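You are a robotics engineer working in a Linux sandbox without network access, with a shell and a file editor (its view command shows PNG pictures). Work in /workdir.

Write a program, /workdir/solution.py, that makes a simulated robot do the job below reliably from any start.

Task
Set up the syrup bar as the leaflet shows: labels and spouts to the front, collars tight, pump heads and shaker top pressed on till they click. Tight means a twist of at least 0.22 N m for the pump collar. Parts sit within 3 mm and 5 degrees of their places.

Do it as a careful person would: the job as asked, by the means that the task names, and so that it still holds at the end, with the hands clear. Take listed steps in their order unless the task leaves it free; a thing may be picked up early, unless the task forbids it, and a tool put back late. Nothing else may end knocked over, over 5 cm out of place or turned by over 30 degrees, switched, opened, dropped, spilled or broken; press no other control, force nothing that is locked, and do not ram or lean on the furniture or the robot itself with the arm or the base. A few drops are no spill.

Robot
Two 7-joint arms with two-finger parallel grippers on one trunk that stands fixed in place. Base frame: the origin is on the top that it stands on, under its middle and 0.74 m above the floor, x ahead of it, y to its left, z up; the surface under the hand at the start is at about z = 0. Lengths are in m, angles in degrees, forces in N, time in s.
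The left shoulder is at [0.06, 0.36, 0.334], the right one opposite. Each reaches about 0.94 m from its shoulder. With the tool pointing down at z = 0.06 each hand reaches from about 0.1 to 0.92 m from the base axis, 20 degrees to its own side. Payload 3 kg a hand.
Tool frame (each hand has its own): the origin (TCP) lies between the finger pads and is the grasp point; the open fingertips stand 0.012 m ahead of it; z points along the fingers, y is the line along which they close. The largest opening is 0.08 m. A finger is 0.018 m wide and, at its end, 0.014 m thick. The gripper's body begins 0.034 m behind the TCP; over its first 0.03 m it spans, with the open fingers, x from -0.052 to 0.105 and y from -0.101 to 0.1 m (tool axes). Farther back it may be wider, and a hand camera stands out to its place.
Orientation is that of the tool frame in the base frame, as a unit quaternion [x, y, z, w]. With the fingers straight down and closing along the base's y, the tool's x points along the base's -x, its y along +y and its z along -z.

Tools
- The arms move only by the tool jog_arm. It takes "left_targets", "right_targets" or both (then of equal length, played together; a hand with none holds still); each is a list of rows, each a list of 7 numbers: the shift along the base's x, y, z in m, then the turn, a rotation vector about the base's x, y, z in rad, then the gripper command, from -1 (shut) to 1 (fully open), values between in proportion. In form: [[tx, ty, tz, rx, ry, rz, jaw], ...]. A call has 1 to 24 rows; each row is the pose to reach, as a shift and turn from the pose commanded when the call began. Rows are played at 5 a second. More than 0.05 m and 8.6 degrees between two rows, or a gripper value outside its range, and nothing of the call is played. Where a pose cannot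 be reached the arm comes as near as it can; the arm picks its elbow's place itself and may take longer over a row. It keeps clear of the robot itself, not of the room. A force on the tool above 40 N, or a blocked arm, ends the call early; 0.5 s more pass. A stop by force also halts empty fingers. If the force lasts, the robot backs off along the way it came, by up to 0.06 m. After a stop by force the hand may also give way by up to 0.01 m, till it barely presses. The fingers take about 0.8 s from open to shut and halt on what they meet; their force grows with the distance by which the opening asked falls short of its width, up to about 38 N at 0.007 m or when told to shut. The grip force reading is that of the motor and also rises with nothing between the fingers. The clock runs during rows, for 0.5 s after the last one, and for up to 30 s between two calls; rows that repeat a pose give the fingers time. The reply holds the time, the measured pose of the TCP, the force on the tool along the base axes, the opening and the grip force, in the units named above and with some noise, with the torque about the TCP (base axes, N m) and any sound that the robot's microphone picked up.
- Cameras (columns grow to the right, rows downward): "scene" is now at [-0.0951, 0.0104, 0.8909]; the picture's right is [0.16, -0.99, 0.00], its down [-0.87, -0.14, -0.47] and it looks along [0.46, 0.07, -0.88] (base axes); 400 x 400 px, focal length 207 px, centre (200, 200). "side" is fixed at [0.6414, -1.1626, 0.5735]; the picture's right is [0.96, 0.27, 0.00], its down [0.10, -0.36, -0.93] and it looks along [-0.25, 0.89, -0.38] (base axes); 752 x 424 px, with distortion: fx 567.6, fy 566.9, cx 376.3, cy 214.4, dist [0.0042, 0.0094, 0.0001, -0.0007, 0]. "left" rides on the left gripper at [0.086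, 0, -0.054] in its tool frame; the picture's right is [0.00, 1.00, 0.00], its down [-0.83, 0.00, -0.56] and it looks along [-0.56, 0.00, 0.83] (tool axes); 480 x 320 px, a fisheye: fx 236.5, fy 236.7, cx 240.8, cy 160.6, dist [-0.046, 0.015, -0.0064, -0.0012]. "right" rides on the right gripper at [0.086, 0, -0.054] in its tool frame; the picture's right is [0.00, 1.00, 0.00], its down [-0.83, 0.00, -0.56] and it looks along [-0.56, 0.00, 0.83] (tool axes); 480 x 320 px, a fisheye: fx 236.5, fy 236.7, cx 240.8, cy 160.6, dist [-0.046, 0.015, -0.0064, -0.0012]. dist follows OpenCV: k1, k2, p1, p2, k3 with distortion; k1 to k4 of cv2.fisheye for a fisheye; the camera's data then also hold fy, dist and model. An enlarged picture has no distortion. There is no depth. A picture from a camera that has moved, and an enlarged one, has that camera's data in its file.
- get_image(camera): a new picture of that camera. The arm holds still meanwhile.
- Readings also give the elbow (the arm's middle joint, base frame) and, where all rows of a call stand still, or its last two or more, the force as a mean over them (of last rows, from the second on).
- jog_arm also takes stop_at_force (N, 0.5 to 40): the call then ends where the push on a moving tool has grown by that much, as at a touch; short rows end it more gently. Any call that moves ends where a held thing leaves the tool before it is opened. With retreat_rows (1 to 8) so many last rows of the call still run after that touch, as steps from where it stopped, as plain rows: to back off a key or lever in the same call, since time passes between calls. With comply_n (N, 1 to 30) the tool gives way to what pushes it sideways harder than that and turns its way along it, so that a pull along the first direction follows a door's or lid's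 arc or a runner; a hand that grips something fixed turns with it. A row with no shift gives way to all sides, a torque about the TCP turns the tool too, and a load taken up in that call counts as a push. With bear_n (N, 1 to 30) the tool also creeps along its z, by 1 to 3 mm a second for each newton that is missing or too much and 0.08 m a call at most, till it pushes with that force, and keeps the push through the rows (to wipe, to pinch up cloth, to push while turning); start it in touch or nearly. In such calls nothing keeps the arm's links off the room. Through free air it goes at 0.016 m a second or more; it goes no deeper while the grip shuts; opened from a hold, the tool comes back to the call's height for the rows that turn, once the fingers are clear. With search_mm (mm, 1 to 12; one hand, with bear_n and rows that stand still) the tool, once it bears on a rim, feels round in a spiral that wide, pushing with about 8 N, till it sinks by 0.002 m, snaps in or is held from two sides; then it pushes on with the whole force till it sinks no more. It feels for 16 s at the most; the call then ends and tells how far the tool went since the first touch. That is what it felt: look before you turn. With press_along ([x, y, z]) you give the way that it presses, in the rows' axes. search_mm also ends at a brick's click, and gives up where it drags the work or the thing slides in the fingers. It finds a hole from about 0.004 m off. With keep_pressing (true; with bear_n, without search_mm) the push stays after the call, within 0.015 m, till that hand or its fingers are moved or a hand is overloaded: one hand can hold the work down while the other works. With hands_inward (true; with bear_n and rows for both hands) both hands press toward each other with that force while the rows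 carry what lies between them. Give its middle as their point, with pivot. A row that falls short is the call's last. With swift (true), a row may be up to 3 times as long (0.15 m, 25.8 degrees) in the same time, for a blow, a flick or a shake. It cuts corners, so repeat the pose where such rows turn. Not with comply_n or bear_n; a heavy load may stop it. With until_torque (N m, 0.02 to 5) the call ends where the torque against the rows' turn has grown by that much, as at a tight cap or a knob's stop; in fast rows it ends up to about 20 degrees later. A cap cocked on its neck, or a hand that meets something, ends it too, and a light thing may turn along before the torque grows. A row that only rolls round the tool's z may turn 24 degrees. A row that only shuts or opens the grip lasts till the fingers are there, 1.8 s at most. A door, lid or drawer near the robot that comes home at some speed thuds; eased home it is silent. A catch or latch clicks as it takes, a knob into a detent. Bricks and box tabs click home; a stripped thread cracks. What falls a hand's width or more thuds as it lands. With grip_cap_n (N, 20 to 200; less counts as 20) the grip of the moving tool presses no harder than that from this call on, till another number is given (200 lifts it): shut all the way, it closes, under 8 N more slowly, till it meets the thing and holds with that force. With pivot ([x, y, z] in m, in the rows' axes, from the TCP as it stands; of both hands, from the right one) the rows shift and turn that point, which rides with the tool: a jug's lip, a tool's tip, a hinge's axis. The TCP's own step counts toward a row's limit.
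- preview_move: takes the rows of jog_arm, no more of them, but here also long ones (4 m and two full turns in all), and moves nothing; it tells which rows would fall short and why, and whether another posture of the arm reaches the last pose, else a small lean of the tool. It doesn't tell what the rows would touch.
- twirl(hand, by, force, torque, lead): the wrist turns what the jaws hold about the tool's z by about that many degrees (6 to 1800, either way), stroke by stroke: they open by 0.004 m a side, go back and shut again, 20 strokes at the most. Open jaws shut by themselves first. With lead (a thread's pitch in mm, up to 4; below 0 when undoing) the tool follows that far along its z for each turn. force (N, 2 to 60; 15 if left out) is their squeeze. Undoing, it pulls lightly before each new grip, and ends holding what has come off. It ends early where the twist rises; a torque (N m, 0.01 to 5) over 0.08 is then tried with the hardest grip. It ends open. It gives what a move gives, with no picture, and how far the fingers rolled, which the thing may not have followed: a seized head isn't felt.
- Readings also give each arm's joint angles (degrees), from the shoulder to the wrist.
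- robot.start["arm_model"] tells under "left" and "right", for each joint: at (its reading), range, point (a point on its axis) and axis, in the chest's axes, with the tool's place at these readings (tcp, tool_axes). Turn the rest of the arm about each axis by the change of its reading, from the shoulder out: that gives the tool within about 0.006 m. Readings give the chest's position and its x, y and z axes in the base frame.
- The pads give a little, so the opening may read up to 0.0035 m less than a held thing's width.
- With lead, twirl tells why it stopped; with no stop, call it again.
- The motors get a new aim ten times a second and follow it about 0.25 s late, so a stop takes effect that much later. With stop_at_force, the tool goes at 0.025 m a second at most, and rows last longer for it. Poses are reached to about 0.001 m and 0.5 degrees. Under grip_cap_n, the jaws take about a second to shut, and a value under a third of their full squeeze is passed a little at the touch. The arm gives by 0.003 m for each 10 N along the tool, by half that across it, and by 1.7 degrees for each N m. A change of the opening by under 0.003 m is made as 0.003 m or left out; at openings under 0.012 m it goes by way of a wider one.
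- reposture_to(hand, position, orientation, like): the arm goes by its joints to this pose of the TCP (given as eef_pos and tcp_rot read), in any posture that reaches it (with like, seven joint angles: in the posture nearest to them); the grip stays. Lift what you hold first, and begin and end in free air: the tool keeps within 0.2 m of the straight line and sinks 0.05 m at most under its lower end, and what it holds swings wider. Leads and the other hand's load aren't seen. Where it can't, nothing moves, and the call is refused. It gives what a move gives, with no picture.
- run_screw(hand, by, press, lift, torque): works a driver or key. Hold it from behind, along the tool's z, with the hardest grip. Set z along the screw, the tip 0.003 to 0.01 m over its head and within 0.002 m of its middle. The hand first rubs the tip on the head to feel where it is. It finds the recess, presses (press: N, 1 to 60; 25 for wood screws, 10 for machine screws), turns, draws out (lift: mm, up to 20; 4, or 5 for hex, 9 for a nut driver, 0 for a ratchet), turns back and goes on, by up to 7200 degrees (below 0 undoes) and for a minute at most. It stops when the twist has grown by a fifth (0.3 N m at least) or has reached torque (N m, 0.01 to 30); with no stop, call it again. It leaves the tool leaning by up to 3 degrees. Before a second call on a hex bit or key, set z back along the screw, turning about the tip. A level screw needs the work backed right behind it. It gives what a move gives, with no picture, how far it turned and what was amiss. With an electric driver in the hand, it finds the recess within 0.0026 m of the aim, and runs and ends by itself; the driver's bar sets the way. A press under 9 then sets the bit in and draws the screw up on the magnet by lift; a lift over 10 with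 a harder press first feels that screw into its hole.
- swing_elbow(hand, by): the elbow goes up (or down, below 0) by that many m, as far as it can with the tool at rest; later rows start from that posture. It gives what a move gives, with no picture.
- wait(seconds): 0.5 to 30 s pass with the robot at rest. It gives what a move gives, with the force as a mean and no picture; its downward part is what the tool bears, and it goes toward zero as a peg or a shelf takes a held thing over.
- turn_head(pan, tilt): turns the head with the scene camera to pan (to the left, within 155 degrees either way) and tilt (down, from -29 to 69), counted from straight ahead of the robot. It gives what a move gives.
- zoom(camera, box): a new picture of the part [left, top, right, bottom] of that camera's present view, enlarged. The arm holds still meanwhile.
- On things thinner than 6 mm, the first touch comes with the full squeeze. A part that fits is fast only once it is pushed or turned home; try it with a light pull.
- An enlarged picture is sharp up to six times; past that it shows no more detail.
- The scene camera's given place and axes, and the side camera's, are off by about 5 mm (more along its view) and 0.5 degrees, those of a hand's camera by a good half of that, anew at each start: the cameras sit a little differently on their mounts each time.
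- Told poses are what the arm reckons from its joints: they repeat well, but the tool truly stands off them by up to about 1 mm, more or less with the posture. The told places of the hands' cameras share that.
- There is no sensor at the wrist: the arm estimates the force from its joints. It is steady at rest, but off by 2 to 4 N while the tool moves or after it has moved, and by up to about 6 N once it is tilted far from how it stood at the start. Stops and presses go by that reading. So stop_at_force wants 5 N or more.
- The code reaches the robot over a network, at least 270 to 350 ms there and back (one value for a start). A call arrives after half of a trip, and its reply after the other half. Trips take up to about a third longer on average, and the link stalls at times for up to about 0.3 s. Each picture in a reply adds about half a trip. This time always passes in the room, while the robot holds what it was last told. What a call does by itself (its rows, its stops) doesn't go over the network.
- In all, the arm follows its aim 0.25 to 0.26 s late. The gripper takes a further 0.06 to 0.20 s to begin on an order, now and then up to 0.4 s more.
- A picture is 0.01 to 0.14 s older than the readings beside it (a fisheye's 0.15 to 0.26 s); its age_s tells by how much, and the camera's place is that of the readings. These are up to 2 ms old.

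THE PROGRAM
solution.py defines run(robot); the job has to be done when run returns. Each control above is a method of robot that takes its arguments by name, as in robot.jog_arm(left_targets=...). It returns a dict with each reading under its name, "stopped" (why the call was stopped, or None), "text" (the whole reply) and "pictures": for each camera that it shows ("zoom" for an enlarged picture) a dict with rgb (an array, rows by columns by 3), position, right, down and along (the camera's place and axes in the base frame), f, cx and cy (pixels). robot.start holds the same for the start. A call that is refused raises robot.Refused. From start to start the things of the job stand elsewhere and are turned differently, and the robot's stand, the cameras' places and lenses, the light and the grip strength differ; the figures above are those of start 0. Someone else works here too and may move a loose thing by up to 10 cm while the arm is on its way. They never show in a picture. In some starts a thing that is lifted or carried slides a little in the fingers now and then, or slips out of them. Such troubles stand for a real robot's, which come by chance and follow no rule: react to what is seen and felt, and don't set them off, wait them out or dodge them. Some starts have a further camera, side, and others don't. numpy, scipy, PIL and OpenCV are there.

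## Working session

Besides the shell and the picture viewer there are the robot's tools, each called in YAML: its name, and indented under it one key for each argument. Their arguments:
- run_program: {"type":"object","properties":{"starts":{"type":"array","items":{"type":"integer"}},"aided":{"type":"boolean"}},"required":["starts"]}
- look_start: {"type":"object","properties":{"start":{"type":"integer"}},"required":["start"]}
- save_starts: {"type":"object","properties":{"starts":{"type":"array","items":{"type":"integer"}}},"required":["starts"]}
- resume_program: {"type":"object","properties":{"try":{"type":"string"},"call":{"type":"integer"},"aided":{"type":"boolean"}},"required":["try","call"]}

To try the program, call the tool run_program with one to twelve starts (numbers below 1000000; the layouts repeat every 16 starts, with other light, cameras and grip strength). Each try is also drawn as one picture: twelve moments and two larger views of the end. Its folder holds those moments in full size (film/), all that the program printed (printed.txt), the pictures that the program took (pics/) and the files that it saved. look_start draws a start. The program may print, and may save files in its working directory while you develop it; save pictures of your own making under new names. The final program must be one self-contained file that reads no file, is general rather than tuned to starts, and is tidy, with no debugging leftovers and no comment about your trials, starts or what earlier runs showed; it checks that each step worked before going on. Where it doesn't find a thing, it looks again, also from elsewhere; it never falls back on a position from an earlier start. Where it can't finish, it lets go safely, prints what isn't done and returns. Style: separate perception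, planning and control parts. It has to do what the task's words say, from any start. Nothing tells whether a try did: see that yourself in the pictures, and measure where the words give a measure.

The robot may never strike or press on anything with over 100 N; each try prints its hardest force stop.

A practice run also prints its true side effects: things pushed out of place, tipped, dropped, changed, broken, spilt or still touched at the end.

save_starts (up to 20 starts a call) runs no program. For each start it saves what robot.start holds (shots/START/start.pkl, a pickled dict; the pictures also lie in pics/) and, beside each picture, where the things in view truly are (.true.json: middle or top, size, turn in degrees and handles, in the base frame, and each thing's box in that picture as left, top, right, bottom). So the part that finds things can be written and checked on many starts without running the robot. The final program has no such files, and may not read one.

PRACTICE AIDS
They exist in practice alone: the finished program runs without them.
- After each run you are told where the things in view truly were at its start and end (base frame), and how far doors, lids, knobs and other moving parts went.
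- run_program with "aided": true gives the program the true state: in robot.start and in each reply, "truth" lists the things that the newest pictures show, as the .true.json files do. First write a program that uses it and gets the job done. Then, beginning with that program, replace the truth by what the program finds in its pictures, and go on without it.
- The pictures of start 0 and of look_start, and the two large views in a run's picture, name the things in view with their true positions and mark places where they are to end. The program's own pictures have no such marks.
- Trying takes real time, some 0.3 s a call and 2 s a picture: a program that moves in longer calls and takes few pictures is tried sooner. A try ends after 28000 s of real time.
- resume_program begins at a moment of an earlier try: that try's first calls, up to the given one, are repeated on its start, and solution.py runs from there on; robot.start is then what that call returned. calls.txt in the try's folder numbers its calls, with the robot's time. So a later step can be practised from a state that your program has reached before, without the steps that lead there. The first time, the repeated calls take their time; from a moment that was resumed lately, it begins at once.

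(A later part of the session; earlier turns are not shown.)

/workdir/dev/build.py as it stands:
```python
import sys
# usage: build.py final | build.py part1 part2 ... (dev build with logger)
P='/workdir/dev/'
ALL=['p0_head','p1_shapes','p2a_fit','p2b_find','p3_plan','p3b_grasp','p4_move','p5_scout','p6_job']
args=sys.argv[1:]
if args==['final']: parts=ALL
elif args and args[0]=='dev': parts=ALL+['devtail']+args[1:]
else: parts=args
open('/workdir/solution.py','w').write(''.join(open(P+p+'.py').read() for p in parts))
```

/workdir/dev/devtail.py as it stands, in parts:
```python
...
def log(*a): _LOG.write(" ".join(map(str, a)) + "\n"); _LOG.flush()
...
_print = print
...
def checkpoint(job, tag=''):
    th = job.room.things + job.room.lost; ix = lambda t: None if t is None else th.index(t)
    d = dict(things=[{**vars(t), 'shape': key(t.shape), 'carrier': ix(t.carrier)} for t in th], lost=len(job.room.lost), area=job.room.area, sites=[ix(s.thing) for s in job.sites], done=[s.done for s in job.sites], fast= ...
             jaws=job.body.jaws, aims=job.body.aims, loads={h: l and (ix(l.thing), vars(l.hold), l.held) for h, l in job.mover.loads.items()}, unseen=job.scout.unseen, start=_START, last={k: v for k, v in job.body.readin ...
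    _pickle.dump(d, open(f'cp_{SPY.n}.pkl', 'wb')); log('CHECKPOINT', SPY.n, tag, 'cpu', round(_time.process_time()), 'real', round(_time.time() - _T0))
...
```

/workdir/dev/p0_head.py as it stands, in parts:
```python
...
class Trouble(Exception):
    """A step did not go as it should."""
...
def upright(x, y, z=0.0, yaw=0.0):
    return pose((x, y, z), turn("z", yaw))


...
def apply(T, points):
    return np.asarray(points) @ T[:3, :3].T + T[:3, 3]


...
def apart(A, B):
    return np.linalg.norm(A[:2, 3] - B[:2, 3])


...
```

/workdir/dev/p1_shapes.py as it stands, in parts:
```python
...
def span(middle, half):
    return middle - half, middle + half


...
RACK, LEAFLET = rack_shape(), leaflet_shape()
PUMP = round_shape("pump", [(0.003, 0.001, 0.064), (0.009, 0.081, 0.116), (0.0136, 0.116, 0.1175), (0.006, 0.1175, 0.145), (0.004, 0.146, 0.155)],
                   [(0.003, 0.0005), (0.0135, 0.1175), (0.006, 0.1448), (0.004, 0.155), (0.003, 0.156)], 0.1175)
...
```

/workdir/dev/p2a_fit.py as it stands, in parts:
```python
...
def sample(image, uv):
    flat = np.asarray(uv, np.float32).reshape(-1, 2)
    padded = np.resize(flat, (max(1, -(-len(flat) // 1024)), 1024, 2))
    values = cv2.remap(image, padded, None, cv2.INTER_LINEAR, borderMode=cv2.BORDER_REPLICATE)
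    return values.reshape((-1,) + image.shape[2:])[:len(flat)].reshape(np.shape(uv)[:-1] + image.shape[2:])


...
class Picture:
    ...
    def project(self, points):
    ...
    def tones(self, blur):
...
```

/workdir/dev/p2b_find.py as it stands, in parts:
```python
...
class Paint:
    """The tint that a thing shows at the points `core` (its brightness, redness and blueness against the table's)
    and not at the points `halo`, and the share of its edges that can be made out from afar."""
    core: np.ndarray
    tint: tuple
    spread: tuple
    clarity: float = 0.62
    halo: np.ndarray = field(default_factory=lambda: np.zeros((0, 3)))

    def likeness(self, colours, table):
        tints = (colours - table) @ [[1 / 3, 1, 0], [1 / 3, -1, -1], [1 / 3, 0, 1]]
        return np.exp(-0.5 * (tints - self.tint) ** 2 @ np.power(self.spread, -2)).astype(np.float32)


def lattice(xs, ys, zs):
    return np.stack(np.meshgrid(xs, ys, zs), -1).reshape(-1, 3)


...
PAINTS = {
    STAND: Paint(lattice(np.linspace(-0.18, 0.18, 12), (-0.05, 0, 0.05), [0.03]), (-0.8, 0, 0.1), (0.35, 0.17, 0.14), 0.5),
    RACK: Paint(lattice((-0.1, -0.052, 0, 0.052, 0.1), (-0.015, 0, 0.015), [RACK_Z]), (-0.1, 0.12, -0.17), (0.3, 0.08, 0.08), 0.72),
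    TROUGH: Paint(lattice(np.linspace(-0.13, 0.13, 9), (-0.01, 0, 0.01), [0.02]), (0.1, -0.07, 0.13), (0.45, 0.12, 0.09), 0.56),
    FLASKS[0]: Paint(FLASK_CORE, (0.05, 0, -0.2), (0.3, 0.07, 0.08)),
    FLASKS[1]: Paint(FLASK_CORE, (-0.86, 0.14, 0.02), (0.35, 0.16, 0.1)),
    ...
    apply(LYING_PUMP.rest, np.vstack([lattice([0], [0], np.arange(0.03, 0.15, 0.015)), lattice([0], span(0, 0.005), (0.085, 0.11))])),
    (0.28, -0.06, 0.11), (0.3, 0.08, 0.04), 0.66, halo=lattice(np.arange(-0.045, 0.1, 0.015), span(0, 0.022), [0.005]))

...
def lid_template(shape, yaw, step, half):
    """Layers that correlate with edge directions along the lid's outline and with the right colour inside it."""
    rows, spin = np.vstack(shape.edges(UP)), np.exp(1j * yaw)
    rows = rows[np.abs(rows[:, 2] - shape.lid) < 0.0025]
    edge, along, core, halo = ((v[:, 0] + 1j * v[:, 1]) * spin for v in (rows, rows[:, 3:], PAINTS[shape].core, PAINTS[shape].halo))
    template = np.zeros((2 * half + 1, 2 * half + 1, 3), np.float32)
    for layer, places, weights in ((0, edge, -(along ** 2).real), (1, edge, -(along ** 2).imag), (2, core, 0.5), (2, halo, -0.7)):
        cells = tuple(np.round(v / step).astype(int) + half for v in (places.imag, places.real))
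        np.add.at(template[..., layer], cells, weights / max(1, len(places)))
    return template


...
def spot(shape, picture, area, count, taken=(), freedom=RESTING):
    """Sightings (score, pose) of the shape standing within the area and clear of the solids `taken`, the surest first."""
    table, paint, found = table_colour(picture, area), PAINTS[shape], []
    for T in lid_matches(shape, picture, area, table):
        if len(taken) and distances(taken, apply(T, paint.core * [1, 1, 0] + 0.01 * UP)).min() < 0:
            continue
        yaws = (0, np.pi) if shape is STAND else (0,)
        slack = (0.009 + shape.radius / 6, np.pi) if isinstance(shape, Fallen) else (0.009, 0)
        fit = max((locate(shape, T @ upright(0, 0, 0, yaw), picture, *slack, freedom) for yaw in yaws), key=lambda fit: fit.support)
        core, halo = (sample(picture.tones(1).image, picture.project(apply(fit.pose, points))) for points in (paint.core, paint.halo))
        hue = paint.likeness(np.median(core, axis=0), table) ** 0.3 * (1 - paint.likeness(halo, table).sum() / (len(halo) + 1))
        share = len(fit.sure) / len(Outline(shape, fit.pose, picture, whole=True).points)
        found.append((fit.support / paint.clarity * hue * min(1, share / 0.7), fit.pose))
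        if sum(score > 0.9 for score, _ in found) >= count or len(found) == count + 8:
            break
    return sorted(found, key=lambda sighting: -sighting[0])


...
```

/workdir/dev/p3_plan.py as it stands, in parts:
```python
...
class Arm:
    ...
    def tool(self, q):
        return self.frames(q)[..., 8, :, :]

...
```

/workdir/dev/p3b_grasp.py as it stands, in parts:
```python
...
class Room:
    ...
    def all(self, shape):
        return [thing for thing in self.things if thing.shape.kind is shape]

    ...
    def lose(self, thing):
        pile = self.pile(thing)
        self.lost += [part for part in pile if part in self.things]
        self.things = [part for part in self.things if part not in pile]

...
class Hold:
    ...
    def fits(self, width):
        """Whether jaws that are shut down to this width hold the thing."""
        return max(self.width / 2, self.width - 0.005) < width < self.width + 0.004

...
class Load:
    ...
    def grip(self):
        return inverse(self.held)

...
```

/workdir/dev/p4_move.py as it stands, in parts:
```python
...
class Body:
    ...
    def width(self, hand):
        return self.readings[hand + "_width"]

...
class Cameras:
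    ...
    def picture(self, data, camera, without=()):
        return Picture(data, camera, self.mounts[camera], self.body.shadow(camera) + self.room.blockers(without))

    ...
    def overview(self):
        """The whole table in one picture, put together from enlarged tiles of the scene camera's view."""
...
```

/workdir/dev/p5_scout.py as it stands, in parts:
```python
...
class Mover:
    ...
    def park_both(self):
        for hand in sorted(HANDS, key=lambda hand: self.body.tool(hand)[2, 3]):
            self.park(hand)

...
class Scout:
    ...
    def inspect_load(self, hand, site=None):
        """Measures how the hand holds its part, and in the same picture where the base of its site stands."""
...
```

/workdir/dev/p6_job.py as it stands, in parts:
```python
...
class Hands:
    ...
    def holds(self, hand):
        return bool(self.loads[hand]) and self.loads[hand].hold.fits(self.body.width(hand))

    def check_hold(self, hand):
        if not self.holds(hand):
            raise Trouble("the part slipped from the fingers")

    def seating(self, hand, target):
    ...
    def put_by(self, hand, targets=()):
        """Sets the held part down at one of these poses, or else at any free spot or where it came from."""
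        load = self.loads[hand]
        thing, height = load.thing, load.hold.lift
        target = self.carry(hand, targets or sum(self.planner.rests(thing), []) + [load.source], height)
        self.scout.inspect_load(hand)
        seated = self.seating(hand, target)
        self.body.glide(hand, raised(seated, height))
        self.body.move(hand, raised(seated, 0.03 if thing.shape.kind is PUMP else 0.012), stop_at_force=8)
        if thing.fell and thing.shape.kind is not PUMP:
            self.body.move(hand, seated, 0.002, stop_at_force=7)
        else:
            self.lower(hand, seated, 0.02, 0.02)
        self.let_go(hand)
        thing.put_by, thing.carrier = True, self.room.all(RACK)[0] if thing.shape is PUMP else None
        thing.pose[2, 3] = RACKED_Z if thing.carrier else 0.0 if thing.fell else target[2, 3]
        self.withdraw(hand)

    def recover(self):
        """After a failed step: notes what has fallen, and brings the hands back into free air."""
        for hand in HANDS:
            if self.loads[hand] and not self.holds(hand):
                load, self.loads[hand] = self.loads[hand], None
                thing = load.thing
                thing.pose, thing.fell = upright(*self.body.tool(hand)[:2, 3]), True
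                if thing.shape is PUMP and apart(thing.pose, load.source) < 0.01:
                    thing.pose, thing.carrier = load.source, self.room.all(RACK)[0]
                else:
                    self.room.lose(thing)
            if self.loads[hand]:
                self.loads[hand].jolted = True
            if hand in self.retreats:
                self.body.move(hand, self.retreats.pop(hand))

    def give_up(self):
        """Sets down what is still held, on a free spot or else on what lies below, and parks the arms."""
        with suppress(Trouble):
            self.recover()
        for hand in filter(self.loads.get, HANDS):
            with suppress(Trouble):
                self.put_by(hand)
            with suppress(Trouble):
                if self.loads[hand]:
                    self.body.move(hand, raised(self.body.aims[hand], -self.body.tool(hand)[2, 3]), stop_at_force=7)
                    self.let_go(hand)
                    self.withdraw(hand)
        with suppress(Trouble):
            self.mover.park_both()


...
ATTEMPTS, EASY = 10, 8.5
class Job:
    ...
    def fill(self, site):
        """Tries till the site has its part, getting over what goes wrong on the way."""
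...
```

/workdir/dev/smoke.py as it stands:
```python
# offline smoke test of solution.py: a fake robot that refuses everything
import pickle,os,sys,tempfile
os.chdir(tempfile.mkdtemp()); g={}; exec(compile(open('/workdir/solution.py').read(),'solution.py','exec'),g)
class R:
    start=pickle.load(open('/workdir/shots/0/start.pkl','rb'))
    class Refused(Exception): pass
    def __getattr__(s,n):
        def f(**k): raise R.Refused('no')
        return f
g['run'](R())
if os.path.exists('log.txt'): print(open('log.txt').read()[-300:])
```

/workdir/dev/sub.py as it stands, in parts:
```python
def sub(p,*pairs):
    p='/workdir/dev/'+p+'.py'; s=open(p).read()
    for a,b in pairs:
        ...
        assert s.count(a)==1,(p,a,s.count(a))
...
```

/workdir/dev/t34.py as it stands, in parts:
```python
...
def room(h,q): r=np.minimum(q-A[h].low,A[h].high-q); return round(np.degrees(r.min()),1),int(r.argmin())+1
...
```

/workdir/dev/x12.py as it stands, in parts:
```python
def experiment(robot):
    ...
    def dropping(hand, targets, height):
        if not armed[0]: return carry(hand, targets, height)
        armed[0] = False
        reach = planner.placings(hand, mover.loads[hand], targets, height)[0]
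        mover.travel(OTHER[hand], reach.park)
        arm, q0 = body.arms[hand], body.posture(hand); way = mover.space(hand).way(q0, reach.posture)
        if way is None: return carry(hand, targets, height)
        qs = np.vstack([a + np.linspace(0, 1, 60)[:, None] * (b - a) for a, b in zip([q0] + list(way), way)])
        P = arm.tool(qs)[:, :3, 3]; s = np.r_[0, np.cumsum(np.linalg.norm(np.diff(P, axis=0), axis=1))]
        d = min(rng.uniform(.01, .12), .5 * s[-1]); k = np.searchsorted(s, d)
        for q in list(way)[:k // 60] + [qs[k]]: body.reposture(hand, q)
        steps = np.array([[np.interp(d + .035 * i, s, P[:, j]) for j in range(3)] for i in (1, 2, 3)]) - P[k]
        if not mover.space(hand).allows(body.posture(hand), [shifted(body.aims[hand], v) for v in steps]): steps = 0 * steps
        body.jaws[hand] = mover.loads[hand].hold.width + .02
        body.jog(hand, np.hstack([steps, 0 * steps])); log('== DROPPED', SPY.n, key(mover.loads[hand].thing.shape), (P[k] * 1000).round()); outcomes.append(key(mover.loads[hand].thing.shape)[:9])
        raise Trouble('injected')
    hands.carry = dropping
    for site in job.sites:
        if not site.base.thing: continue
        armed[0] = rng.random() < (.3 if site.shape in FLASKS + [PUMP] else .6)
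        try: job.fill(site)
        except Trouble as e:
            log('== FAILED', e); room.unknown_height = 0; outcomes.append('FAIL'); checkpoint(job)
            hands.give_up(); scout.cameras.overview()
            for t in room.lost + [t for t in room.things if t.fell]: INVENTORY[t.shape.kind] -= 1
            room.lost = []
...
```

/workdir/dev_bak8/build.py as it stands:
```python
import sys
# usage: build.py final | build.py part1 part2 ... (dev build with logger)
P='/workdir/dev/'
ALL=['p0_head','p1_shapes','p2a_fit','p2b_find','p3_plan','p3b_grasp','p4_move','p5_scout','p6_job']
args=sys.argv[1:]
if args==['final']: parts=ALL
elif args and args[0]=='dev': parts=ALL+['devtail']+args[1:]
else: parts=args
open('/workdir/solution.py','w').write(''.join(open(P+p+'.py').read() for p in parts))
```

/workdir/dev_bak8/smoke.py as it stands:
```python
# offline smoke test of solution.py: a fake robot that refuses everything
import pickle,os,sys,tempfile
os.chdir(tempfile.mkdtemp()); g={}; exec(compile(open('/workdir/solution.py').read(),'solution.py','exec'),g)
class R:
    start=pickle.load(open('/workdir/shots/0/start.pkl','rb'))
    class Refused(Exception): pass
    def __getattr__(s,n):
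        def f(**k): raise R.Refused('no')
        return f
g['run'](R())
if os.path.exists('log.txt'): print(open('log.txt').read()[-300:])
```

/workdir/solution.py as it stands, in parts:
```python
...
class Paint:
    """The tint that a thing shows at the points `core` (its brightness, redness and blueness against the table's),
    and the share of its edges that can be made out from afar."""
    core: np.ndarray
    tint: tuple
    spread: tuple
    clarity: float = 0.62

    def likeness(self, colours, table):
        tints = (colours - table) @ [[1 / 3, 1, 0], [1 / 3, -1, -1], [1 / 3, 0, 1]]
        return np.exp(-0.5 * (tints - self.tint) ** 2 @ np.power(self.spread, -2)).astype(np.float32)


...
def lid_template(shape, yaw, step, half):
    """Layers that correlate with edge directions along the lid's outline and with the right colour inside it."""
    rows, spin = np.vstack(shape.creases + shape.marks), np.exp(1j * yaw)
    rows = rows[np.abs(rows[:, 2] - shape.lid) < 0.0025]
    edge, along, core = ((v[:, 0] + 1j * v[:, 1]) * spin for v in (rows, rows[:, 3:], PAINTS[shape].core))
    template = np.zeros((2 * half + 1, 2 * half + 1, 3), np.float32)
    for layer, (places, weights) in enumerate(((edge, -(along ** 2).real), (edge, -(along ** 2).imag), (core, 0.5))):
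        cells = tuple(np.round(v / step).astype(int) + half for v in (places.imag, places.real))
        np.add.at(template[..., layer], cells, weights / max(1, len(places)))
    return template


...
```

```bash
cd /workdir; export OMP_NUM_THREADS=1 OPENBLAS_NUM_THREADS=1
cat dev/t39.py; python3 - <<'E'
exec(open('/workdir/dev/sub.py').read())
sub('p6_job',
('''        return bool(self.loads[hand]) and self.loads[hand].hold.fits(self.body.width(hand))

    def check_hold(self, hand):
        if not self.holds(hand):
            raise Trouble("the part slipped from the fingers")
''','''        return self.loads[hand].hold.fits(self.body.width(hand))

    def check_hold(self, hand):
        if not self.holds(hand):
            raise Trouble(f"the {self.loads[hand].thing.shape.name} slipped in the fingers")
'''),
('''        self.scout.inspect_load(hand)
        seated''','''        with suppress(Trouble):
            self.scout.inspect_load(hand)
        seated'''),
(('''    def recover(self):''','''            if hand in self.retreats:'''),'''    def note_fall(self, hand):
        """Takes the hand's part for lost, somewhere below the hand. A pump that falls over its hole drops back into it."""
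        load, self.loads[hand] = self.loads[hand], None
        thing = load.thing
        thing.pose, thing.fell = upright(*self.body.tool(hand)[:2, 3]), True
        if thing.shape is PUMP and apart(thing.pose, load.source) < 0.01:
            thing.pose, thing.carrier = load.source, self.room.all(RACK)[0]
        else:
            self.room.lose(thing)

    def recover(self):
        """After a failed step: notes what has fallen, and brings the hands back into free air. A part that has slid so far
        that the jaws hold it at another width is to be put by."""
        for hand, load in self.loads.items():
            if load and self.body.width(hand) < load.hold.width / 2:
                self.note_fall(hand)
            elif load:
                load.jolted = True
                if not self.holds(hand):
                    load.hold, load.tries, load.thing.fell = replace(load.hold, width=self.body.width(hand)), 0, True
'''))
E
sed -n '/def note_fall/,/def give_up/p' dev/p6_job.py; cat dev/sub.py
```

```text
exec(open('/workdir/dev/fitlib.py').read())
D=pickle.load(open('/workdir/v/pumps.pkl','rb')); S=FALLEN[PUMP][0]
for o in D[int(sys.argv[1])::2]:
    p=Picture(o['d'],o['camera'],o['mount'],[Solid(*b) for b in o['bl']]); t=o['truth']
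    vis=t and bool(p.shows(p.project(np.array(t['centre'])),15)) and not hidden(np.array([t['centre']]),p.eye,p.blockers)[0]
    ray=p.pose[:3,:3]@np.r_[(p.size/2-p.centre)/p.focal,1]; pt=p.eye-ray*p.eye[2]/ray[2]
    area=o['area'] if o['camera']=='scene' else np.clip(np.column_stack([pt[:2]-.18,pt[:2]+.18]),*o['area'].T[...,None]); t0=time.time()
    R=spot(S,p,area,1,[Solid(*b) for b in o['bulk']])
    true=lambda T: t and np.linalg.norm(apply(T,(.022,0,0))[:2]-t['centre'][:2])<.012
    a=max([s for s,T in R if true(T)],default=0); b=max([s for s,T in R if not true(T)],default=0)
    print(f"{o['run'][9:]}#{o['n']}{o['camera'][0]}", f'T{a:.2f}' if vis else '', f'f{b:.2f} {time.time()-t0:.0f}s',end='; ',flush=True)
    def note_fall(self, hand):
        """Takes the hand's part for lost, somewhere below the hand. A pump that falls over its hole drops back into it."""
        load, self.loads[hand] = self.loads[hand], None
        thing = load.thing
        thing.pose, thing.fell = upright(*self.body.tool(hand)[:2, 3]), True
        if thing.shape is PUMP and apart(thing.pose, load.source) < 0.01:
            thing.pose, thing.carrier = load.source, self.room.all(RACK)[0]
        else:
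            self.room.lose(thing)

    def recover(self):
        """After a failed step: notes what has fallen, and brings the hands back into free air. A part that has slid so far
        that the jaws hold it at another width is to be put by."""
        for hand, load in self.loads.items():
            if load and self.body.width(hand) < load.hold.width / 2:
                self.note_fall(hand)
            elif load:
                load.jolted = True
                if not self.holds(hand):
                    load.hold, load.tries, load.thing.fell = replace(load.hold, width=self.body.width(hand)), 0, True
            if hand in self.retreats:
                self.body.move(hand, self.retreats.pop(hand))

    def give_up(self):
def sub(p,*pairs):
    p='/workdir/dev/'+p+'.py'; s=open(p).read()
    for a,b in pairs:
        if isinstance(a,tuple): i=s.index(a[0]); a=s[i:s.index(a[1],i) if a[1] else len(s)]
        assert s.count(a)==1,(p,a,s.count(a))
        s=s.replace(a,b)
    open(p,'w').write(s)
```

```bash
cd /workdir; export OMP_NUM_THREADS=1 OPENBLAS_NUM_THREADS=1
cp -r dev dev_bak9
python3 - <<'E'
exec(open('/workdir/dev/sub.py').read())
sub('p2b_find',
('''    """The tint that a thing shows at the points `core` (its brightness, redness and blueness against the table's)
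    and not at the points `halo`, and the share of its edges that can be made out from afar."""''',
'''    """The tint that a thing shows at the points `core` (its brightness, redness and blueness against the table's),
    and the share of its edges that can be made out from afar."""'''),
('''    halo: np.ndarray = field(default_factory=lambda: np.zeros((0, 3)))
''',''),
('''(0.3, 0.08, 0.04), 0.66, halo=lattice(np.arange(-0.045, 0.1, 0.015), span(0, 0.022), [0.005]))''','''(0.3, 0.08, 0.04), 0.66)'''),
('''    edge, along, core, halo = ((v[:, 0] + 1j * v[:, 1]) * spin for v in (rows, rows[:, 3:], PAINTS[shape].core, PAINTS[shape].halo))''',
'''    edge, along, core = ((v[:, 0] + 1j * v[:, 1]) * spin for v in (rows, rows[:, 3:], PAINTS[shape].core))'''),
(''', (2, core, 0.5), (2, halo, -0.7)):''',''', (2, core, 0.5)):'''),
('''weights / max(1, len(places))''','''weights / len(places)'''),
('''        core, halo = (sample(picture.tones(1).image, picture.project(apply(fit.pose, points))) for points in (paint.core, paint.halo))
        hue = paint.likeness(np.median(core, axis=0), table) ** 0.3 * (1 - paint.likeness(halo, table).sum() / (len(halo) + 1))
''','''        colours = sample(picture.tones(1).image, picture.project(apply(fit.pose, paint.core)))
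        hue = paint.likeness(np.median(colours, axis=0), table) ** 0.3
'''))
E
python3 dev/build.py dev; head -c 900 dev/fitlib.py; (timeout 560 python3 dev/t39.py 0 > v/t39a.txt &  timeout 560 python3 dev/t39.py 1 > v/t39b.txt; wait); cat v/t39a.txt; echo; cat v/t39b.txt
```

```text
exec(open('/workdir/dev/offjob.py').read())
sys.path.insert(0,'/workdir/dev'); from lib import *
_src=open('/workdir/dev/off.py').read(); exec(_src[_src.index('def overlay'):])
CEN = {'stand': (0, 0, .022), 'drip trough': (0, 0, .01), 'pump': (0, 0, .078), 'pump collar': (0, 0, .0085), 'pump head': (0, -.0205, .0105), 'sprinkle shaker': (0, 0, .034), 'shaker top': (0, 0, .008)}
def fits(run, pick=lambda f: True):
    F=[f for f in pickle.load(open(f'/workdir/runs/{run}/fits.pkl','rb')) if pick(f)]
    meta=pickle.load(open(f'/workdir/runs/{run}/pics.pkl','rb'))
    files=[f for f in sorted(glob.glob(f'/workdir/runs/{run}/pics/*zoom.png'),key=lambda f:int(f.split('/')[-1].split('_')[0])) if not f.split('/')[-1].startswith('000_')][-len(meta):]
    byn={m['n']:f for m,f in zip(meta,files)}
    for f in F:
        p=Picture(load_pic(byn[f['n']]),f['camera'],blockers=[Solid(*b) for b in f['b112#284l T1.00 f0.00 2s; 112#289s T0.00 f0.71 17s; 114#530l T0.70 f0.13 17s; 117#216r T1.06 f0.00 2s; 117#231r  f0.40 16s; 120#300r  f0.07 6s; 120#308l T0.45 f0.32 18s; 120#326l  f0.43 15s; 120#339r T1.15 f0.00 2s; 120#349r  f0.48 16s; 120#360l  f0.30 5s; 121#330r T0.98 f0.17 4s; 127#413r T1.01 f0.00 3s; 127#418s T0.00 f0.82 19s; 127#431r  f0.35 8s; 127#437r  f0.30 14s; 127#443r  f0.00 0s; 128#323r  f0.00 0s; 128#336r  f0.00 0s; 128#347l T0.11 f0.37 6s; 128#354r  f0.55 15s; 128#361r  f0.60 21s; 130#263l T1.10 f0.00 2s; 131#253r T0.00 f1.04 8s; 133#290r  f0.68 15s; 133#296s T0.72 f0.57 17s; 133#308r  f0.00 0s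; 133#312r  f0.00 0s; 133#316r  f0.00 0s; 133#320r  f0.00 0s; 133#324r  f0.00 0s; 135#1156l T0.95 f0.00 2s; 130#298l  f0.15 5s; 130#311l  f0.28 15s; 130#318l T0.00 f0.40 12s; 130#328l  f0.00 0s; 131#200l  f0.03 2s; 131#213r  f0.00 0s; 
112#286l  f0.38 9s; 112#299r  f0.00 0s; 114#533s  f0.84 18s; 117#225r  f0.41 17s; 120#298r T1.19 f0.55 8s; 120#305l T1.09 f0.86 8s; 120#311l  f0.31 10s; 120#336r  f0.00 0s; 120#346r  f0.00 0s; 120#357l  f0.00 0s; 121#326r T0.78 f0.55 15s; 121#339l T1.03 f0.00 2s; 127#415r  f0.29 15s; 127#428r  f0.00 0s; 127#434r  f0.41 15s; 127#440r  f0.00 0s; 128#320r  f0.58 10s; 128#326s  f0.73 19s; 128#342l  f0.34 14s; 128#350l  f0.29 9s; 128#358r  f0.33 20s; 130#260l T1.09 f0.54 8s; 131#250r T0.00 f0.91 4s; 131#255r  f1.13 10s; 133#293r  f0.70 14s; 133#306r  f0.00 0s; 133#310r  f0.00 0s; 133#314r  f0.00 0s; 133#318r  f0.14 2s; 133#322r  f0.00 0s; 135#1154l T1.10 f0.61 3s; 130#293r T0.80 f0.75 14s; 130#301s T0.00 f0.81 15s; 130#315l  f0.00 0s; 130#322r T0.00 f0.16 14s; 131#197l T0.00 f0.40 15s; 131#203s  f0.78 17s; 131#215r  f0.00 0s; 
```

```bash
cd /workdir; export OMP_NUM_THREADS=1 OPENBLAS_NUM_THREADS=1
python3 - <<'E'
exec(open('/workdir/dev/sub.py').read())
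sub('p2b_find',('''(0.3, 0.08, 0.04), 0.66)''','''(0.3, 0.08, 0.04), 0.9)'''))
s=open('/workdir/dev/x12.py').read()
s=s.replace("        raise Trouble('injected')","        body.grip(hand, 0.0); raise Trouble('injected')")
open('/workdir/dev/x12.py','w').write(s)
s=s[:s.index('    for site in job.sites:')]+'''    global ATTEMPTS; ATTEMPTS = 5
    for site in job.sites[:9]:
        armed[0] = site.shape is PUMP
        try: job.fill(site)
        except Trouble as e:
            log('== FAILED', e); outcomes.append('FAIL'); checkpoint(job); hands.give_up(); break
    mover.park_both(); scout.cameras.overview(); _print(outcomes)
'''
open('/workdir/dev/x13.py','w').write(s)
E
python3 dev/build.py dev x13; python3 dev/smoke.py
```

```text
ouble("the table could not be surveyed")
Trouble: the table could not be surveyed

!! ody, job.scout, job.mover
                      ~~~~~~~~~~~^^
  File "solution.py", line 2416, in explore
    raise Trouble("the table could not be surveyed")
Trouble: the table could not be surveyed

REAL 0 cpu 1
```

run_program:
  starts: [104,105,106,107,108,109,110,111]
  aided: true

```text
start 104: the program ran to its end; ended at 1534 s after 556 calls; force stops 0; side effects: none; picture: runs/034_start104/film.png
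truly, at the start (base frame, m): syrup stand middle [0.414, 0.186, 0.022], turned -88.0 degrees; drip trough middle [0.205, 0.177, 0.01], turned 53.0 degrees; cake batter syrup flask middle [0.176, 0.468, 0.068], turned -122.0 degrees; pump middle [0.433, -0.099, 0.084], turned -93.0 degrees; chocolate syrup flask middle [0.357, 0.484, 0.068], turned -156.0 degrees; pump middle [0.431, -0.151, 0.084], turned -93.0 degrees; raspberry syrup flask middle [0.631, 0.452, 0.068], turned 32.0 degrees; pump middle [0.428, -0.203, 0.084], turned -93.0 degrees; mint syrup flask middle [0.528, 0.451, 0.068], turned 110.0 degrees; pump middle [0.426, -0.255, 0.084], turned -93.0 degrees; sprinkle shaker middle [0.375, 0.628, 0.034], turned -87.0 degrees; pump collar middle [0.151, -0.005, 0.009], turned -55.0 degrees; pump head middle [0.347, -0.102, 0.011], turned 13.0 degrees; pump collar middle [0.185, -0.084, 0.009], turned -36.0 degrees; pump head middle [0.345, -0.194, 0.011], turned -9.0 degrees; pump collar middle [0.137, -0.208, 0.009], turned -126.0 degrees
truly, at the end (base frame, m): syrup stand middle [0.414, 0.185, 0.022], turned -88.0 degrees; drip trough middle [0.38, 0.221, 0.026], turned -88.0 degrees; cake batter syrup flask middle [0.433, 0.337, 0.084], turned -88.0 degrees; pump middle [0.448, 0.018, 0.041], turned 54.0 degrees; chocolate syrup flask middle [0.436, 0.262, 0.084], turned -89.0 degrees; pump middle [0.431, -0.151, 0.084], turned -93.0 degrees; raspberry syrup flask middle [0.439, 0.186, 0.084], turned -88.0 degrees; pump middle [0.428, -0.203, 0.084], turned -93.0 degrees; mint syrup flask middle [0.442, 0.109, 0.084], turned -89.0 degrees; pump middle [0.426, -0.255, 0.084], turned -93.0 degrees; sprinkle shaker middle [0.375, 0.628, 0.034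], turned -87.0 degrees; pump collar middle [0.151, -0.005, 0.009], turned -55.0 degrees; pump head middle [0.347, -0.102, 0.011], turned 13.0 degrees; pump collar middle [0.185, -0.084, 0.009], turned -36.0 degrees; pump head middle [0.345, -0.194, 0.011], turned -9.0 degrees; pump collar middle [0.137, -0.208, 0.009], turned -126.0 degrees
['pump', 'FAIL']

start 105: the program ran to its end; ended at 1001 s after 375 calls; force stops 0; side effects: none; picture: runs/034_start105/film.png
truly, at the start (base frame, m): syrup stand middle [0.422, -0.047, 0.022], turned -95.0 degrees; drip trough middle [0.189, 0.004, 0.01], turned -136.0 degrees; cake batter syrup flask middle [0.187, 0.348, 0.068], turned -8.0 degrees; pump middle [0.48, -0.364, 0.084], turned -116.0 degrees; chocolate syrup flask middle [0.507, 0.201, 0.068], turned 85.0 degrees; pump middle [0.458, -0.41, 0.084], turned -116.0 degrees; raspberry syrup flask middle [0.485, 0.35, 0.068], turned 156.0 degrees; pump middle [0.435, -0.457, 0.084], turned -116.0 degrees; mint syrup flask middle [0.395, 0.287, 0.068], turned 138.0 degrees; pump middle [0.413, -0.504, 0.084], turned -116.0 degrees; sprinkle shaker middle [0.379, 0.421, 0.034], turned 52.0 degrees; pump collar middle [0.145, -0.218, 0.009], turned 96.0 degrees; pump head middle [0.333, -0.298, 0.011], turned 4.0 degrees; pump collar middle [0.192, -0.291, 0.009], turned -72.0 degrees; pump head middle [0.336, -0.402, 0.011], turned 2.0 degrees; pump collar middle [0.234, -0.404, 0.009], turned -103.0 degrees
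truly, at the end (base frame, m): syrup stand middle [0.422, -0.047, 0.022], turned -95.0 degrees; drip trough middle [0.391, -0.008, 0.026], turned -95.0 degrees; cake batter syrup flask middle [0.46, 0.103, 0.084], turned -95.0 degrees; pump middle [0.522, -0.21, 0.013], turned -138.0 degrees; chocolate syrup flask middle [0.453, 0.027, 0.084], turned -95.0 degrees; pump middle [0.457, -0.41, 0.084], turned -115.0 degrees; raspberry syrup flask middle [0.447, -0.049, 0.084], turned -95.0 degrees; pump middle [0.435, -0.457, 0.084], turned -115.0 degrees; mint syrup flask middle [0.44, -0.126, 0.084], turned -94.0 degrees; pump middle [0.413, -0.504, 0.084], turned -115.0 degrees; sprinkle shaker middle [0.379, 0.421, 0.034], turned 52.0 degrees; pump collar middle [0.145, -0.218, 0.009], turned 96.0 degrees; pump head middle [0.333, -0.298, 0.011], turned 4.0 degrees; pump collar middle [0.192, -0.291, 0.009], turned -72.0 degrees; pump head middle [0.336, -0.402, 0.011], turned 2.0 degrees; pump collar middle [0.234, -0.404, 0.009], turned -103.0 degrees
['pump', 'FAIL']

start 106: the program ran to its end; ended at 556 s after 256 calls; force stops 0; side effects: none; picture: runs/034_start106/film.png
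truly, at the start (base frame, m): syrup stand middle [0.458, 0.037, 0.022], turned -92.0 degrees; drip trough middle [0.259, 0.094, 0.01], turned -105.0 degrees; cake batter syrup flask middle [0.512, 0.362, 0.068], turned 174.0 degrees; pump middle [0.532, -0.244, 0.084], turned -119.0 degrees; chocolate syrup flask middle [0.079, 0.177, 0.068], turned -5.0 degrees; pump middle [0.507, -0.29, 0.084], turned -119.0 degrees; raspberry syrup flask middle [0.231, 0.532, 0.068], turned -90.0 degrees; pump middle [0.482, -0.335, 0.084], turned -119.0 degrees; mint syrup flask middle [0.416, 0.416, 0.068], turned -146.0 degrees; pump middle [0.456, -0.381, 0.084], turned -119.0 degrees; sprinkle shaker middle [0.447, 0.499, 0.034], turned 43.0 degrees; pump collar middle [0.25, -0.192, 0.009], turned -105.0 degrees; pump head middle [0.335, -0.135, 0.011], turned -3.0 degrees; pump collar middle [0.16, -0.136, 0.009], turned -84.0 degrees; pump head middle [0.33, -0.265, 0.011], turned 8.0 degrees; pump collar middle [0.121, -0.248, 0.009], turned 109.0 degrees
truly, at the end (base frame, m): syrup stand middle [0.458, 0.037, 0.022], turned -92.0 degrees; drip trough middle [0.426, 0.075, 0.026], turned -92.0 degrees; cake batter syrup flask middle [0.49, 0.189, 0.084], turned -92.0 degrees; pump middle [0.535, -0.133, 0.01], turned 155.0 degrees; chocolate syrup flask middle [0.487, 0.111, 0.084], turned -93.0 degrees; pump middle [0.507, -0.29, 0.084], turned -119.0 degrees; raspberry syrup flask middle [0.483, 0.036, 0.084], turned -93.0 degrees; pump middle [0.482, -0.335, 0.084], turned -119.0 degrees; mint syrup flask middle [0.48, -0.04, 0.084], turned -94.0 degrees; pump middle [0.456, -0.381, 0.084], turned -119.0 degrees; sprinkle shaker middle [0.447, 0.499, 0.034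], turned 43.0 degrees; pump collar middle [0.25, -0.192, 0.009], turned -105.0 degrees; pump head middle [0.335, -0.135, 0.011], turned -3.0 degrees; pump collar middle [0.16, -0.136, 0.009], turned -84.0 degrees; pump head middle [0.33, -0.265, 0.011], turned 8.0 degrees; pump collar middle [0.121, -0.248, 0.009], turned 109.0 degrees
['pump', 'FAIL']

start 107: the program ran to its end; ended at 1594 s after 671 calls; force stops 0; side effects: none; picture: runs/034_start107/film.png
truly, at the start (base frame, m): syrup stand middle [0.397, -0.128, 0.022], turned -90.0 degrees; drip trough middle [0.213, -0.107, 0.01], turned -85.0 degrees; cake batter syrup flask middle [0.447, 0.121, 0.068], turned 172.0 degrees; pump middle [0.471, -0.422, 0.084], turned -88.0 degrees; chocolate syrup flask middle [0.498, 0.209, 0.068], turned -7.0 degrees; pump middle [0.473, -0.474, 0.084], turned -88.0 degrees; raspberry syrup flask middle [0.044, 0.152, 0.068], turned 91.0 degrees; pump middle [0.475, -0.526, 0.084], turned -88.0 degrees; mint syrup flask middle [0.122, -0.082, 0.068], turned 25.0 degrees; pump middle [0.477, -0.578, 0.084], turned -88.0 degrees; sprinkle shaker middle [0.337, 0.173, 0.034], turned -111.0 degrees; pump collar middle [0.217, -0.365, 0.009], turned -93.0 degrees; pump head middle [0.381, -0.379, 0.011], turned -10.0 degrees; pump collar middle [0.316, -0.378, 0.009], turned -162.0 degrees; pump head middle [0.329, -0.512, 0.011], turned 85.0 degrees; pump collar middle [0.226, -0.482, 0.009], turned -86.0 degrees
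truly, at the end (base frame, m): syrup stand middle [0.397, -0.128, 0.022], turned -90.0 degrees; drip trough middle [0.364, -0.091, 0.026], turned 90.0 degrees; cake batter syrup flask middle [0.423, 0.024, 0.084], turned -90.0 degrees; pump middle [0.424, 0.026, 0.113], turned -32.0 degrees; chocolate syrup flask middle [0.422, -0.052, 0.084], turned -91.0 degrees; pump middle [0.422, -0.051, 0.113], turned 170.0 degrees; raspberry syrup flask middle [0.422, -0.128, 0.084], turned -91.0 degrees; pump middle [0.77, -0.349, 0.01], turned -14.0 degrees; mint syrup flask middle [0.423, -0.204, 0.084], turned -91.0 degrees; pump middle [0.477, -0.576, 0.084], turned -88.0 degrees; sprinkle shaker middle [0.337, 0.173, 0.034], turned -111.0 degrees; pump collar middle [0.217, -0.365, 0.009], turned -93.0 degrees; pump head middle [0.381, -0.379, 0.011], turned -10.0 degrees; pump collar middle [0.316, -0.378, 0.009], turned -162.0 degrees; pump head middle [0.329, -0.512, 0.011], turned 85.0 degrees; pump collar middle [0.226, -0.482, 0.009], turned -86.0 degrees
['pump', 'pump', 'pump', 'FAIL']

start 108: the program ran to its end; ended at 924 s after 383 calls; force stops 0; side effects: none; picture: runs/034_start108/film.png
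truly, at the start (base frame, m): syrup stand middle [0.39, -0.14, 0.022], turned -90.0 degrees; drip trough middle [0.175, -0.146, 0.01], turned 44.0 degrees; cake batter syrup flask middle [0.547, 0.182, 0.068], turned 68.0 degrees; pump middle [0.505, -0.444, 0.084], turned -95.0 degrees; chocolate syrup flask middle [0.436, 0.274, 0.068], turned -55.0 degrees; pump middle [0.501, -0.496, 0.084], turned -95.0 degrees; raspberry syrup flask middle [0.505, -0.106, 0.068], turned 76.0 degrees; pump middle [0.497, -0.547, 0.084], turned -95.0 degrees; mint syrup flask middle [0.443, 0.139, 0.068], turned 55.0 degrees; pump middle [0.492, -0.599, 0.084], turned -95.0 degrees; sprinkle shaker middle [0.275, 0.286, 0.034], turned -85.0 degrees; pump collar middle [0.274, -0.32, 0.009], turned -93.0 degrees; pump head middle [0.413, -0.393, 0.011], turned 10.0 degrees; pump collar middle [0.27, -0.397, 0.009], turned -84.0 degrees; pump head middle [0.313, -0.476, 0.011], turned -2.0 degrees; pump collar middle [0.185, -0.504, 0.009], turned -89.0 degrees
truly, at the end (base frame, m): syrup stand middle [0.39, -0.14, 0.022], turned -90.0 degrees; drip trough middle [0.356, -0.103, 0.026], turned 90.0 degrees; cake batter syrup flask middle [0.415, 0.011, 0.084], turned -90.0 degrees; pump middle [0.5, -0.164, 0.01], turned 36.0 degrees; chocolate syrup flask middle [0.416, -0.065, 0.084], turned -90.0 degrees; pump middle [0.501, -0.496, 0.084], turned -95.0 degrees; raspberry syrup flask middle [0.415, -0.14, 0.084], turned -90.0 degrees; pump middle [0.497, -0.547, 0.084], turned -95.0 degrees; mint syrup flask middle [0.415, -0.215, 0.084], turned -90.0 degrees; pump middle [0.492, -0.599, 0.084], turned -95.0 degrees; sprinkle shaker middle [0.275, 0.286, 0.034],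 turned -85.0 degrees; pump collar middle [0.274, -0.32, 0.009], turned -93.0 degrees; pump head middle [0.413, -0.393, 0.011], turned 10.0 degrees; pump collar middle [0.27, -0.397, 0.009], turned -84.0 degrees; pump head middle [0.313, -0.476, 0.011], turned -2.0 degrees; pump collar middle [0.185, -0.504, 0.009], turned -89.0 degrees
['pump', 'FAIL']

start 109: the program ran to its end; ended at 584 s after 253 calls; force stops 0; side effects: none; picture: runs/034_start109/film.png
truly, at the start (base frame, m): syrup stand middle [0.384, -0.144, 0.022], turned -90.0 degrees; drip trough middle [0.244, -0.102, 0.01], turned 84.0 degrees; cake batter syrup flask middle [0.426, 0.194, 0.068], turned -33.0 degrees; pump middle [0.438, -0.415, 0.084], turned -88.0 degrees; chocolate syrup flask middle [0.052, 0.162, 0.068], turned 31.0 degrees; pump middle [0.44, -0.467, 0.084], turned -88.0 degrees; raspberry syrup flask middle [0.519, 0.207, 0.068], turned -117.0 degrees; pump middle [0.442, -0.519, 0.084], turned -88.0 degrees; mint syrup flask middle [0.502, -0.087, 0.068], turned -129.0 degrees; pump middle [0.444, -0.571, 0.084], turned -88.0 degrees; sprinkle shaker middle [0.406, 0.3, 0.034], turned -60.0 degrees; pump collar middle [0.225, -0.385, 0.009], turned -102.0 degrees; pump head middle [0.346, -0.401, 0.011], turned -26.0 degrees; pump collar middle [0.162, -0.431, 0.009], turned -101.0 degrees; pump head middle [0.334, -0.495, 0.011], turned -4.0 degrees; pump collar middle [0.232, -0.477, 0.009], turned -113.0 degrees
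truly, at the end (base frame, m): syrup stand middle [0.384, -0.144, 0.022], turned -90.0 degrees; drip trough middle [0.351, -0.107, 0.026], turned 90.0 degrees; cake batter syrup flask middle [0.409, 0.007, 0.084], turned -89.0 degrees; pump middle [0.478, -0.228, 0.01], turned -176.0 degrees; chocolate syrup flask middle [0.409, -0.069, 0.084], turned -88.0 degrees; pump middle [0.44, -0.467, 0.084], turned -88.0 degrees; raspberry syrup flask middle [0.409, -0.144, 0.084], turned -88.0 degrees; pump middle [0.442, -0.519, 0.084], turned -88.0 degrees; mint syrup flask middle [0.41, -0.22, 0.084], turned -90.0 degrees; pump middle [0.444, -0.571, 0.084], turned -88.0 degrees; sprinkle shaker middle [0.406, 0.3, 0.034], turned -60.0 degrees; pump collar middle [0.225, -0.385, 0.009], turned -102.0 degrees; pump head middle [0.551, 0.21, 0.011], turned 31.0 degrees; pump collar middle [0.162, -0.431, 0.009], turned -101.0 degrees; pump head middle [0.334, -0.495, 0.011], turned -4.0 degrees; pump collar middle [0.232, -0.477, 0.009], turned -113.0 degrees
['pump', 'FAIL']

start 110: the program ran to its end; ended at 1235 s after 547 calls; force stops 0; side effects: none; picture: runs/034_start110/film.png
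truly, at the start (base frame, m): syrup stand middle [0.378, -0.075, 0.022], turned -90.0 degrees; drip trough middle [0.251, -0.058, 0.01], turned -88.0 degrees; cake batter syrup flask middle [0.495, -0.035, 0.068], turned 30.0 degrees; pump middle [0.443, -0.345, 0.084], turned -96.0 degrees; chocolate syrup flask middle [0.492, 0.285, 0.068], turned 163.0 degrees; pump middle [0.437, -0.397, 0.084], turned -96.0 degrees; raspberry syrup flask middle [0.432, 0.184, 0.068], turned 113.0 degrees; pump middle [0.432, -0.448, 0.084], turned -96.0 degrees; mint syrup flask middle [0.165, 0.008, 0.068], turned -1.0 degrees; pump middle [0.426, -0.5, 0.084], turned -96.0 degrees; sprinkle shaker middle [0.332, 0.301, 0.034], turned -86.0 degrees; pump collar middle [0.275, -0.254, 0.009], turned -105.0 degrees; pump head middle [0.334, -0.321, 0.011], turned 1.0 degrees; pump collar middle [0.272, -0.408, 0.009], turned -68.0 degrees; pump head middle [0.204, -0.397, 0.011], turned -7.0 degrees; pump collar middle [0.234, -0.495, 0.009], turned -83.0 degrees
truly, at the end (base frame, m): syrup stand middle [0.378, -0.075, 0.022], turned -90.0 degrees; drip trough middle [0.345, -0.036, 0.026], turned -90.0 degrees; cake batter syrup flask middle [0.404, 0.077, 0.084], turned -90.0 degrees; pump middle [0.402, 0.076, 0.113], turned -179.0 degrees; chocolate syrup flask middle [0.403, 0.0, 0.084], turned -90.0 degrees; pump middle [0.433, -0.305, 0.01], turned -86.0 degrees; raspberry syrup flask middle [0.404, -0.076, 0.084], turned -90.0 degrees; pump middle [0.432, -0.45, 0.084], turned -96.0 degrees; mint syrup flask middle [0.402, -0.151, 0.084], turned -91.0 degrees; pump middle [0.426, -0.502, 0.084], turned -96.0 degrees; sprinkle shaker middle [0.332, 0.301, 0.034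], turned -86.0 degrees; pump collar middle [0.22, 0.099, 0.009], turned 169.0 degrees; pump head middle [0.188, -0.019, 0.011], turned 30.0 degrees; pump collar middle [0.48, 0.198, 0.009], turned -38.0 degrees; pump head middle [0.204, -0.397, 0.011], turned -7.0 degrees; pump collar middle [0.234, -0.495, 0.009], turned -83.0 degrees
['pump', 'pump', 'FAIL']

start 111: the program ran to its end; ended at 616 s after 242 calls; force stops 0; side effects: none; picture: runs/034_start111/film.png
truly, at the start (base frame, m): syrup stand middle [0.407, 0.092, 0.022], turned -82.0 degrees; drip trough middle [0.275, 0.081, 0.01], turned -93.0 degrees; cake batter syrup flask middle [0.62, 0.496, 0.068], turned 163.0 degrees; pump middle [0.528, -0.222, 0.084], turned -87.0 degrees; chocolate syrup flask middle [0.145, 0.198, 0.068], turned 92.0 degrees; pump middle [0.53, -0.274, 0.084], turned -87.0 degrees; raspberry syrup flask middle [0.354, 0.567, 0.068], turned -9.0 degrees; pump middle [0.532, -0.326, 0.084], turned -87.0 degrees; mint syrup flask middle [0.461, 0.391, 0.068], turned 84.0 degrees; pump middle [0.535, -0.378, 0.084], turned -87.0 degrees; sprinkle shaker middle [0.341, 0.388, 0.034], turned -135.0 degrees; pump collar middle [0.245, -0.128, 0.009], turned -78.0 degrees; pump head middle [0.345, -0.184, 0.011], turned 6.0 degrees; pump collar middle [0.247, -0.202, 0.009], turned -101.0 degrees; pump head middle [0.435, -0.285, 0.011], turned -47.0 degrees; pump collar middle [0.185, -0.278, 0.009], turned -93.0 degrees
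truly, at the end (base frame, m): syrup stand middle [0.406, 0.092, 0.022], turned -82.0 degrees; drip trough middle [0.368, 0.126, 0.026], turned -82.0 degrees; cake batter syrup flask middle [0.41, 0.247, 0.084], turned -81.0 degrees; pump middle [0.523, -0.072, 0.01], turned -152.0 degrees; chocolate syrup flask middle [0.421, 0.17, 0.084], turned -82.0 degrees; pump middle [0.531, -0.278, 0.084], turned -87.0 degrees; raspberry syrup flask middle [0.431, 0.095, 0.084], turned -82.0 degrees; pump middle [0.533, -0.33, 0.084], turned -87.0 degrees; mint syrup flask middle [0.442, 0.021, 0.084], turned -82.0 degrees; pump middle [0.535, -0.382, 0.084], turned -87.0 degrees; sprinkle shaker middle [0.341, 0.388, 0.034], turned -135.0 degrees; pump collar middle [0.245, -0.128, 0.009], turned -78.0 degrees; pump head middle [0.345, -0.184, 0.011], turned 6.0 degrees; pump collar middle [0.247, -0.202, 0.009], turned -101.0 degrees; pump head middle [0.435, -0.285, 0.011], turned -47.0 degrees; pump collar middle [0.185, -0.278, 0.009], turned -93.0 degrees
['pump', 'FAIL']
```

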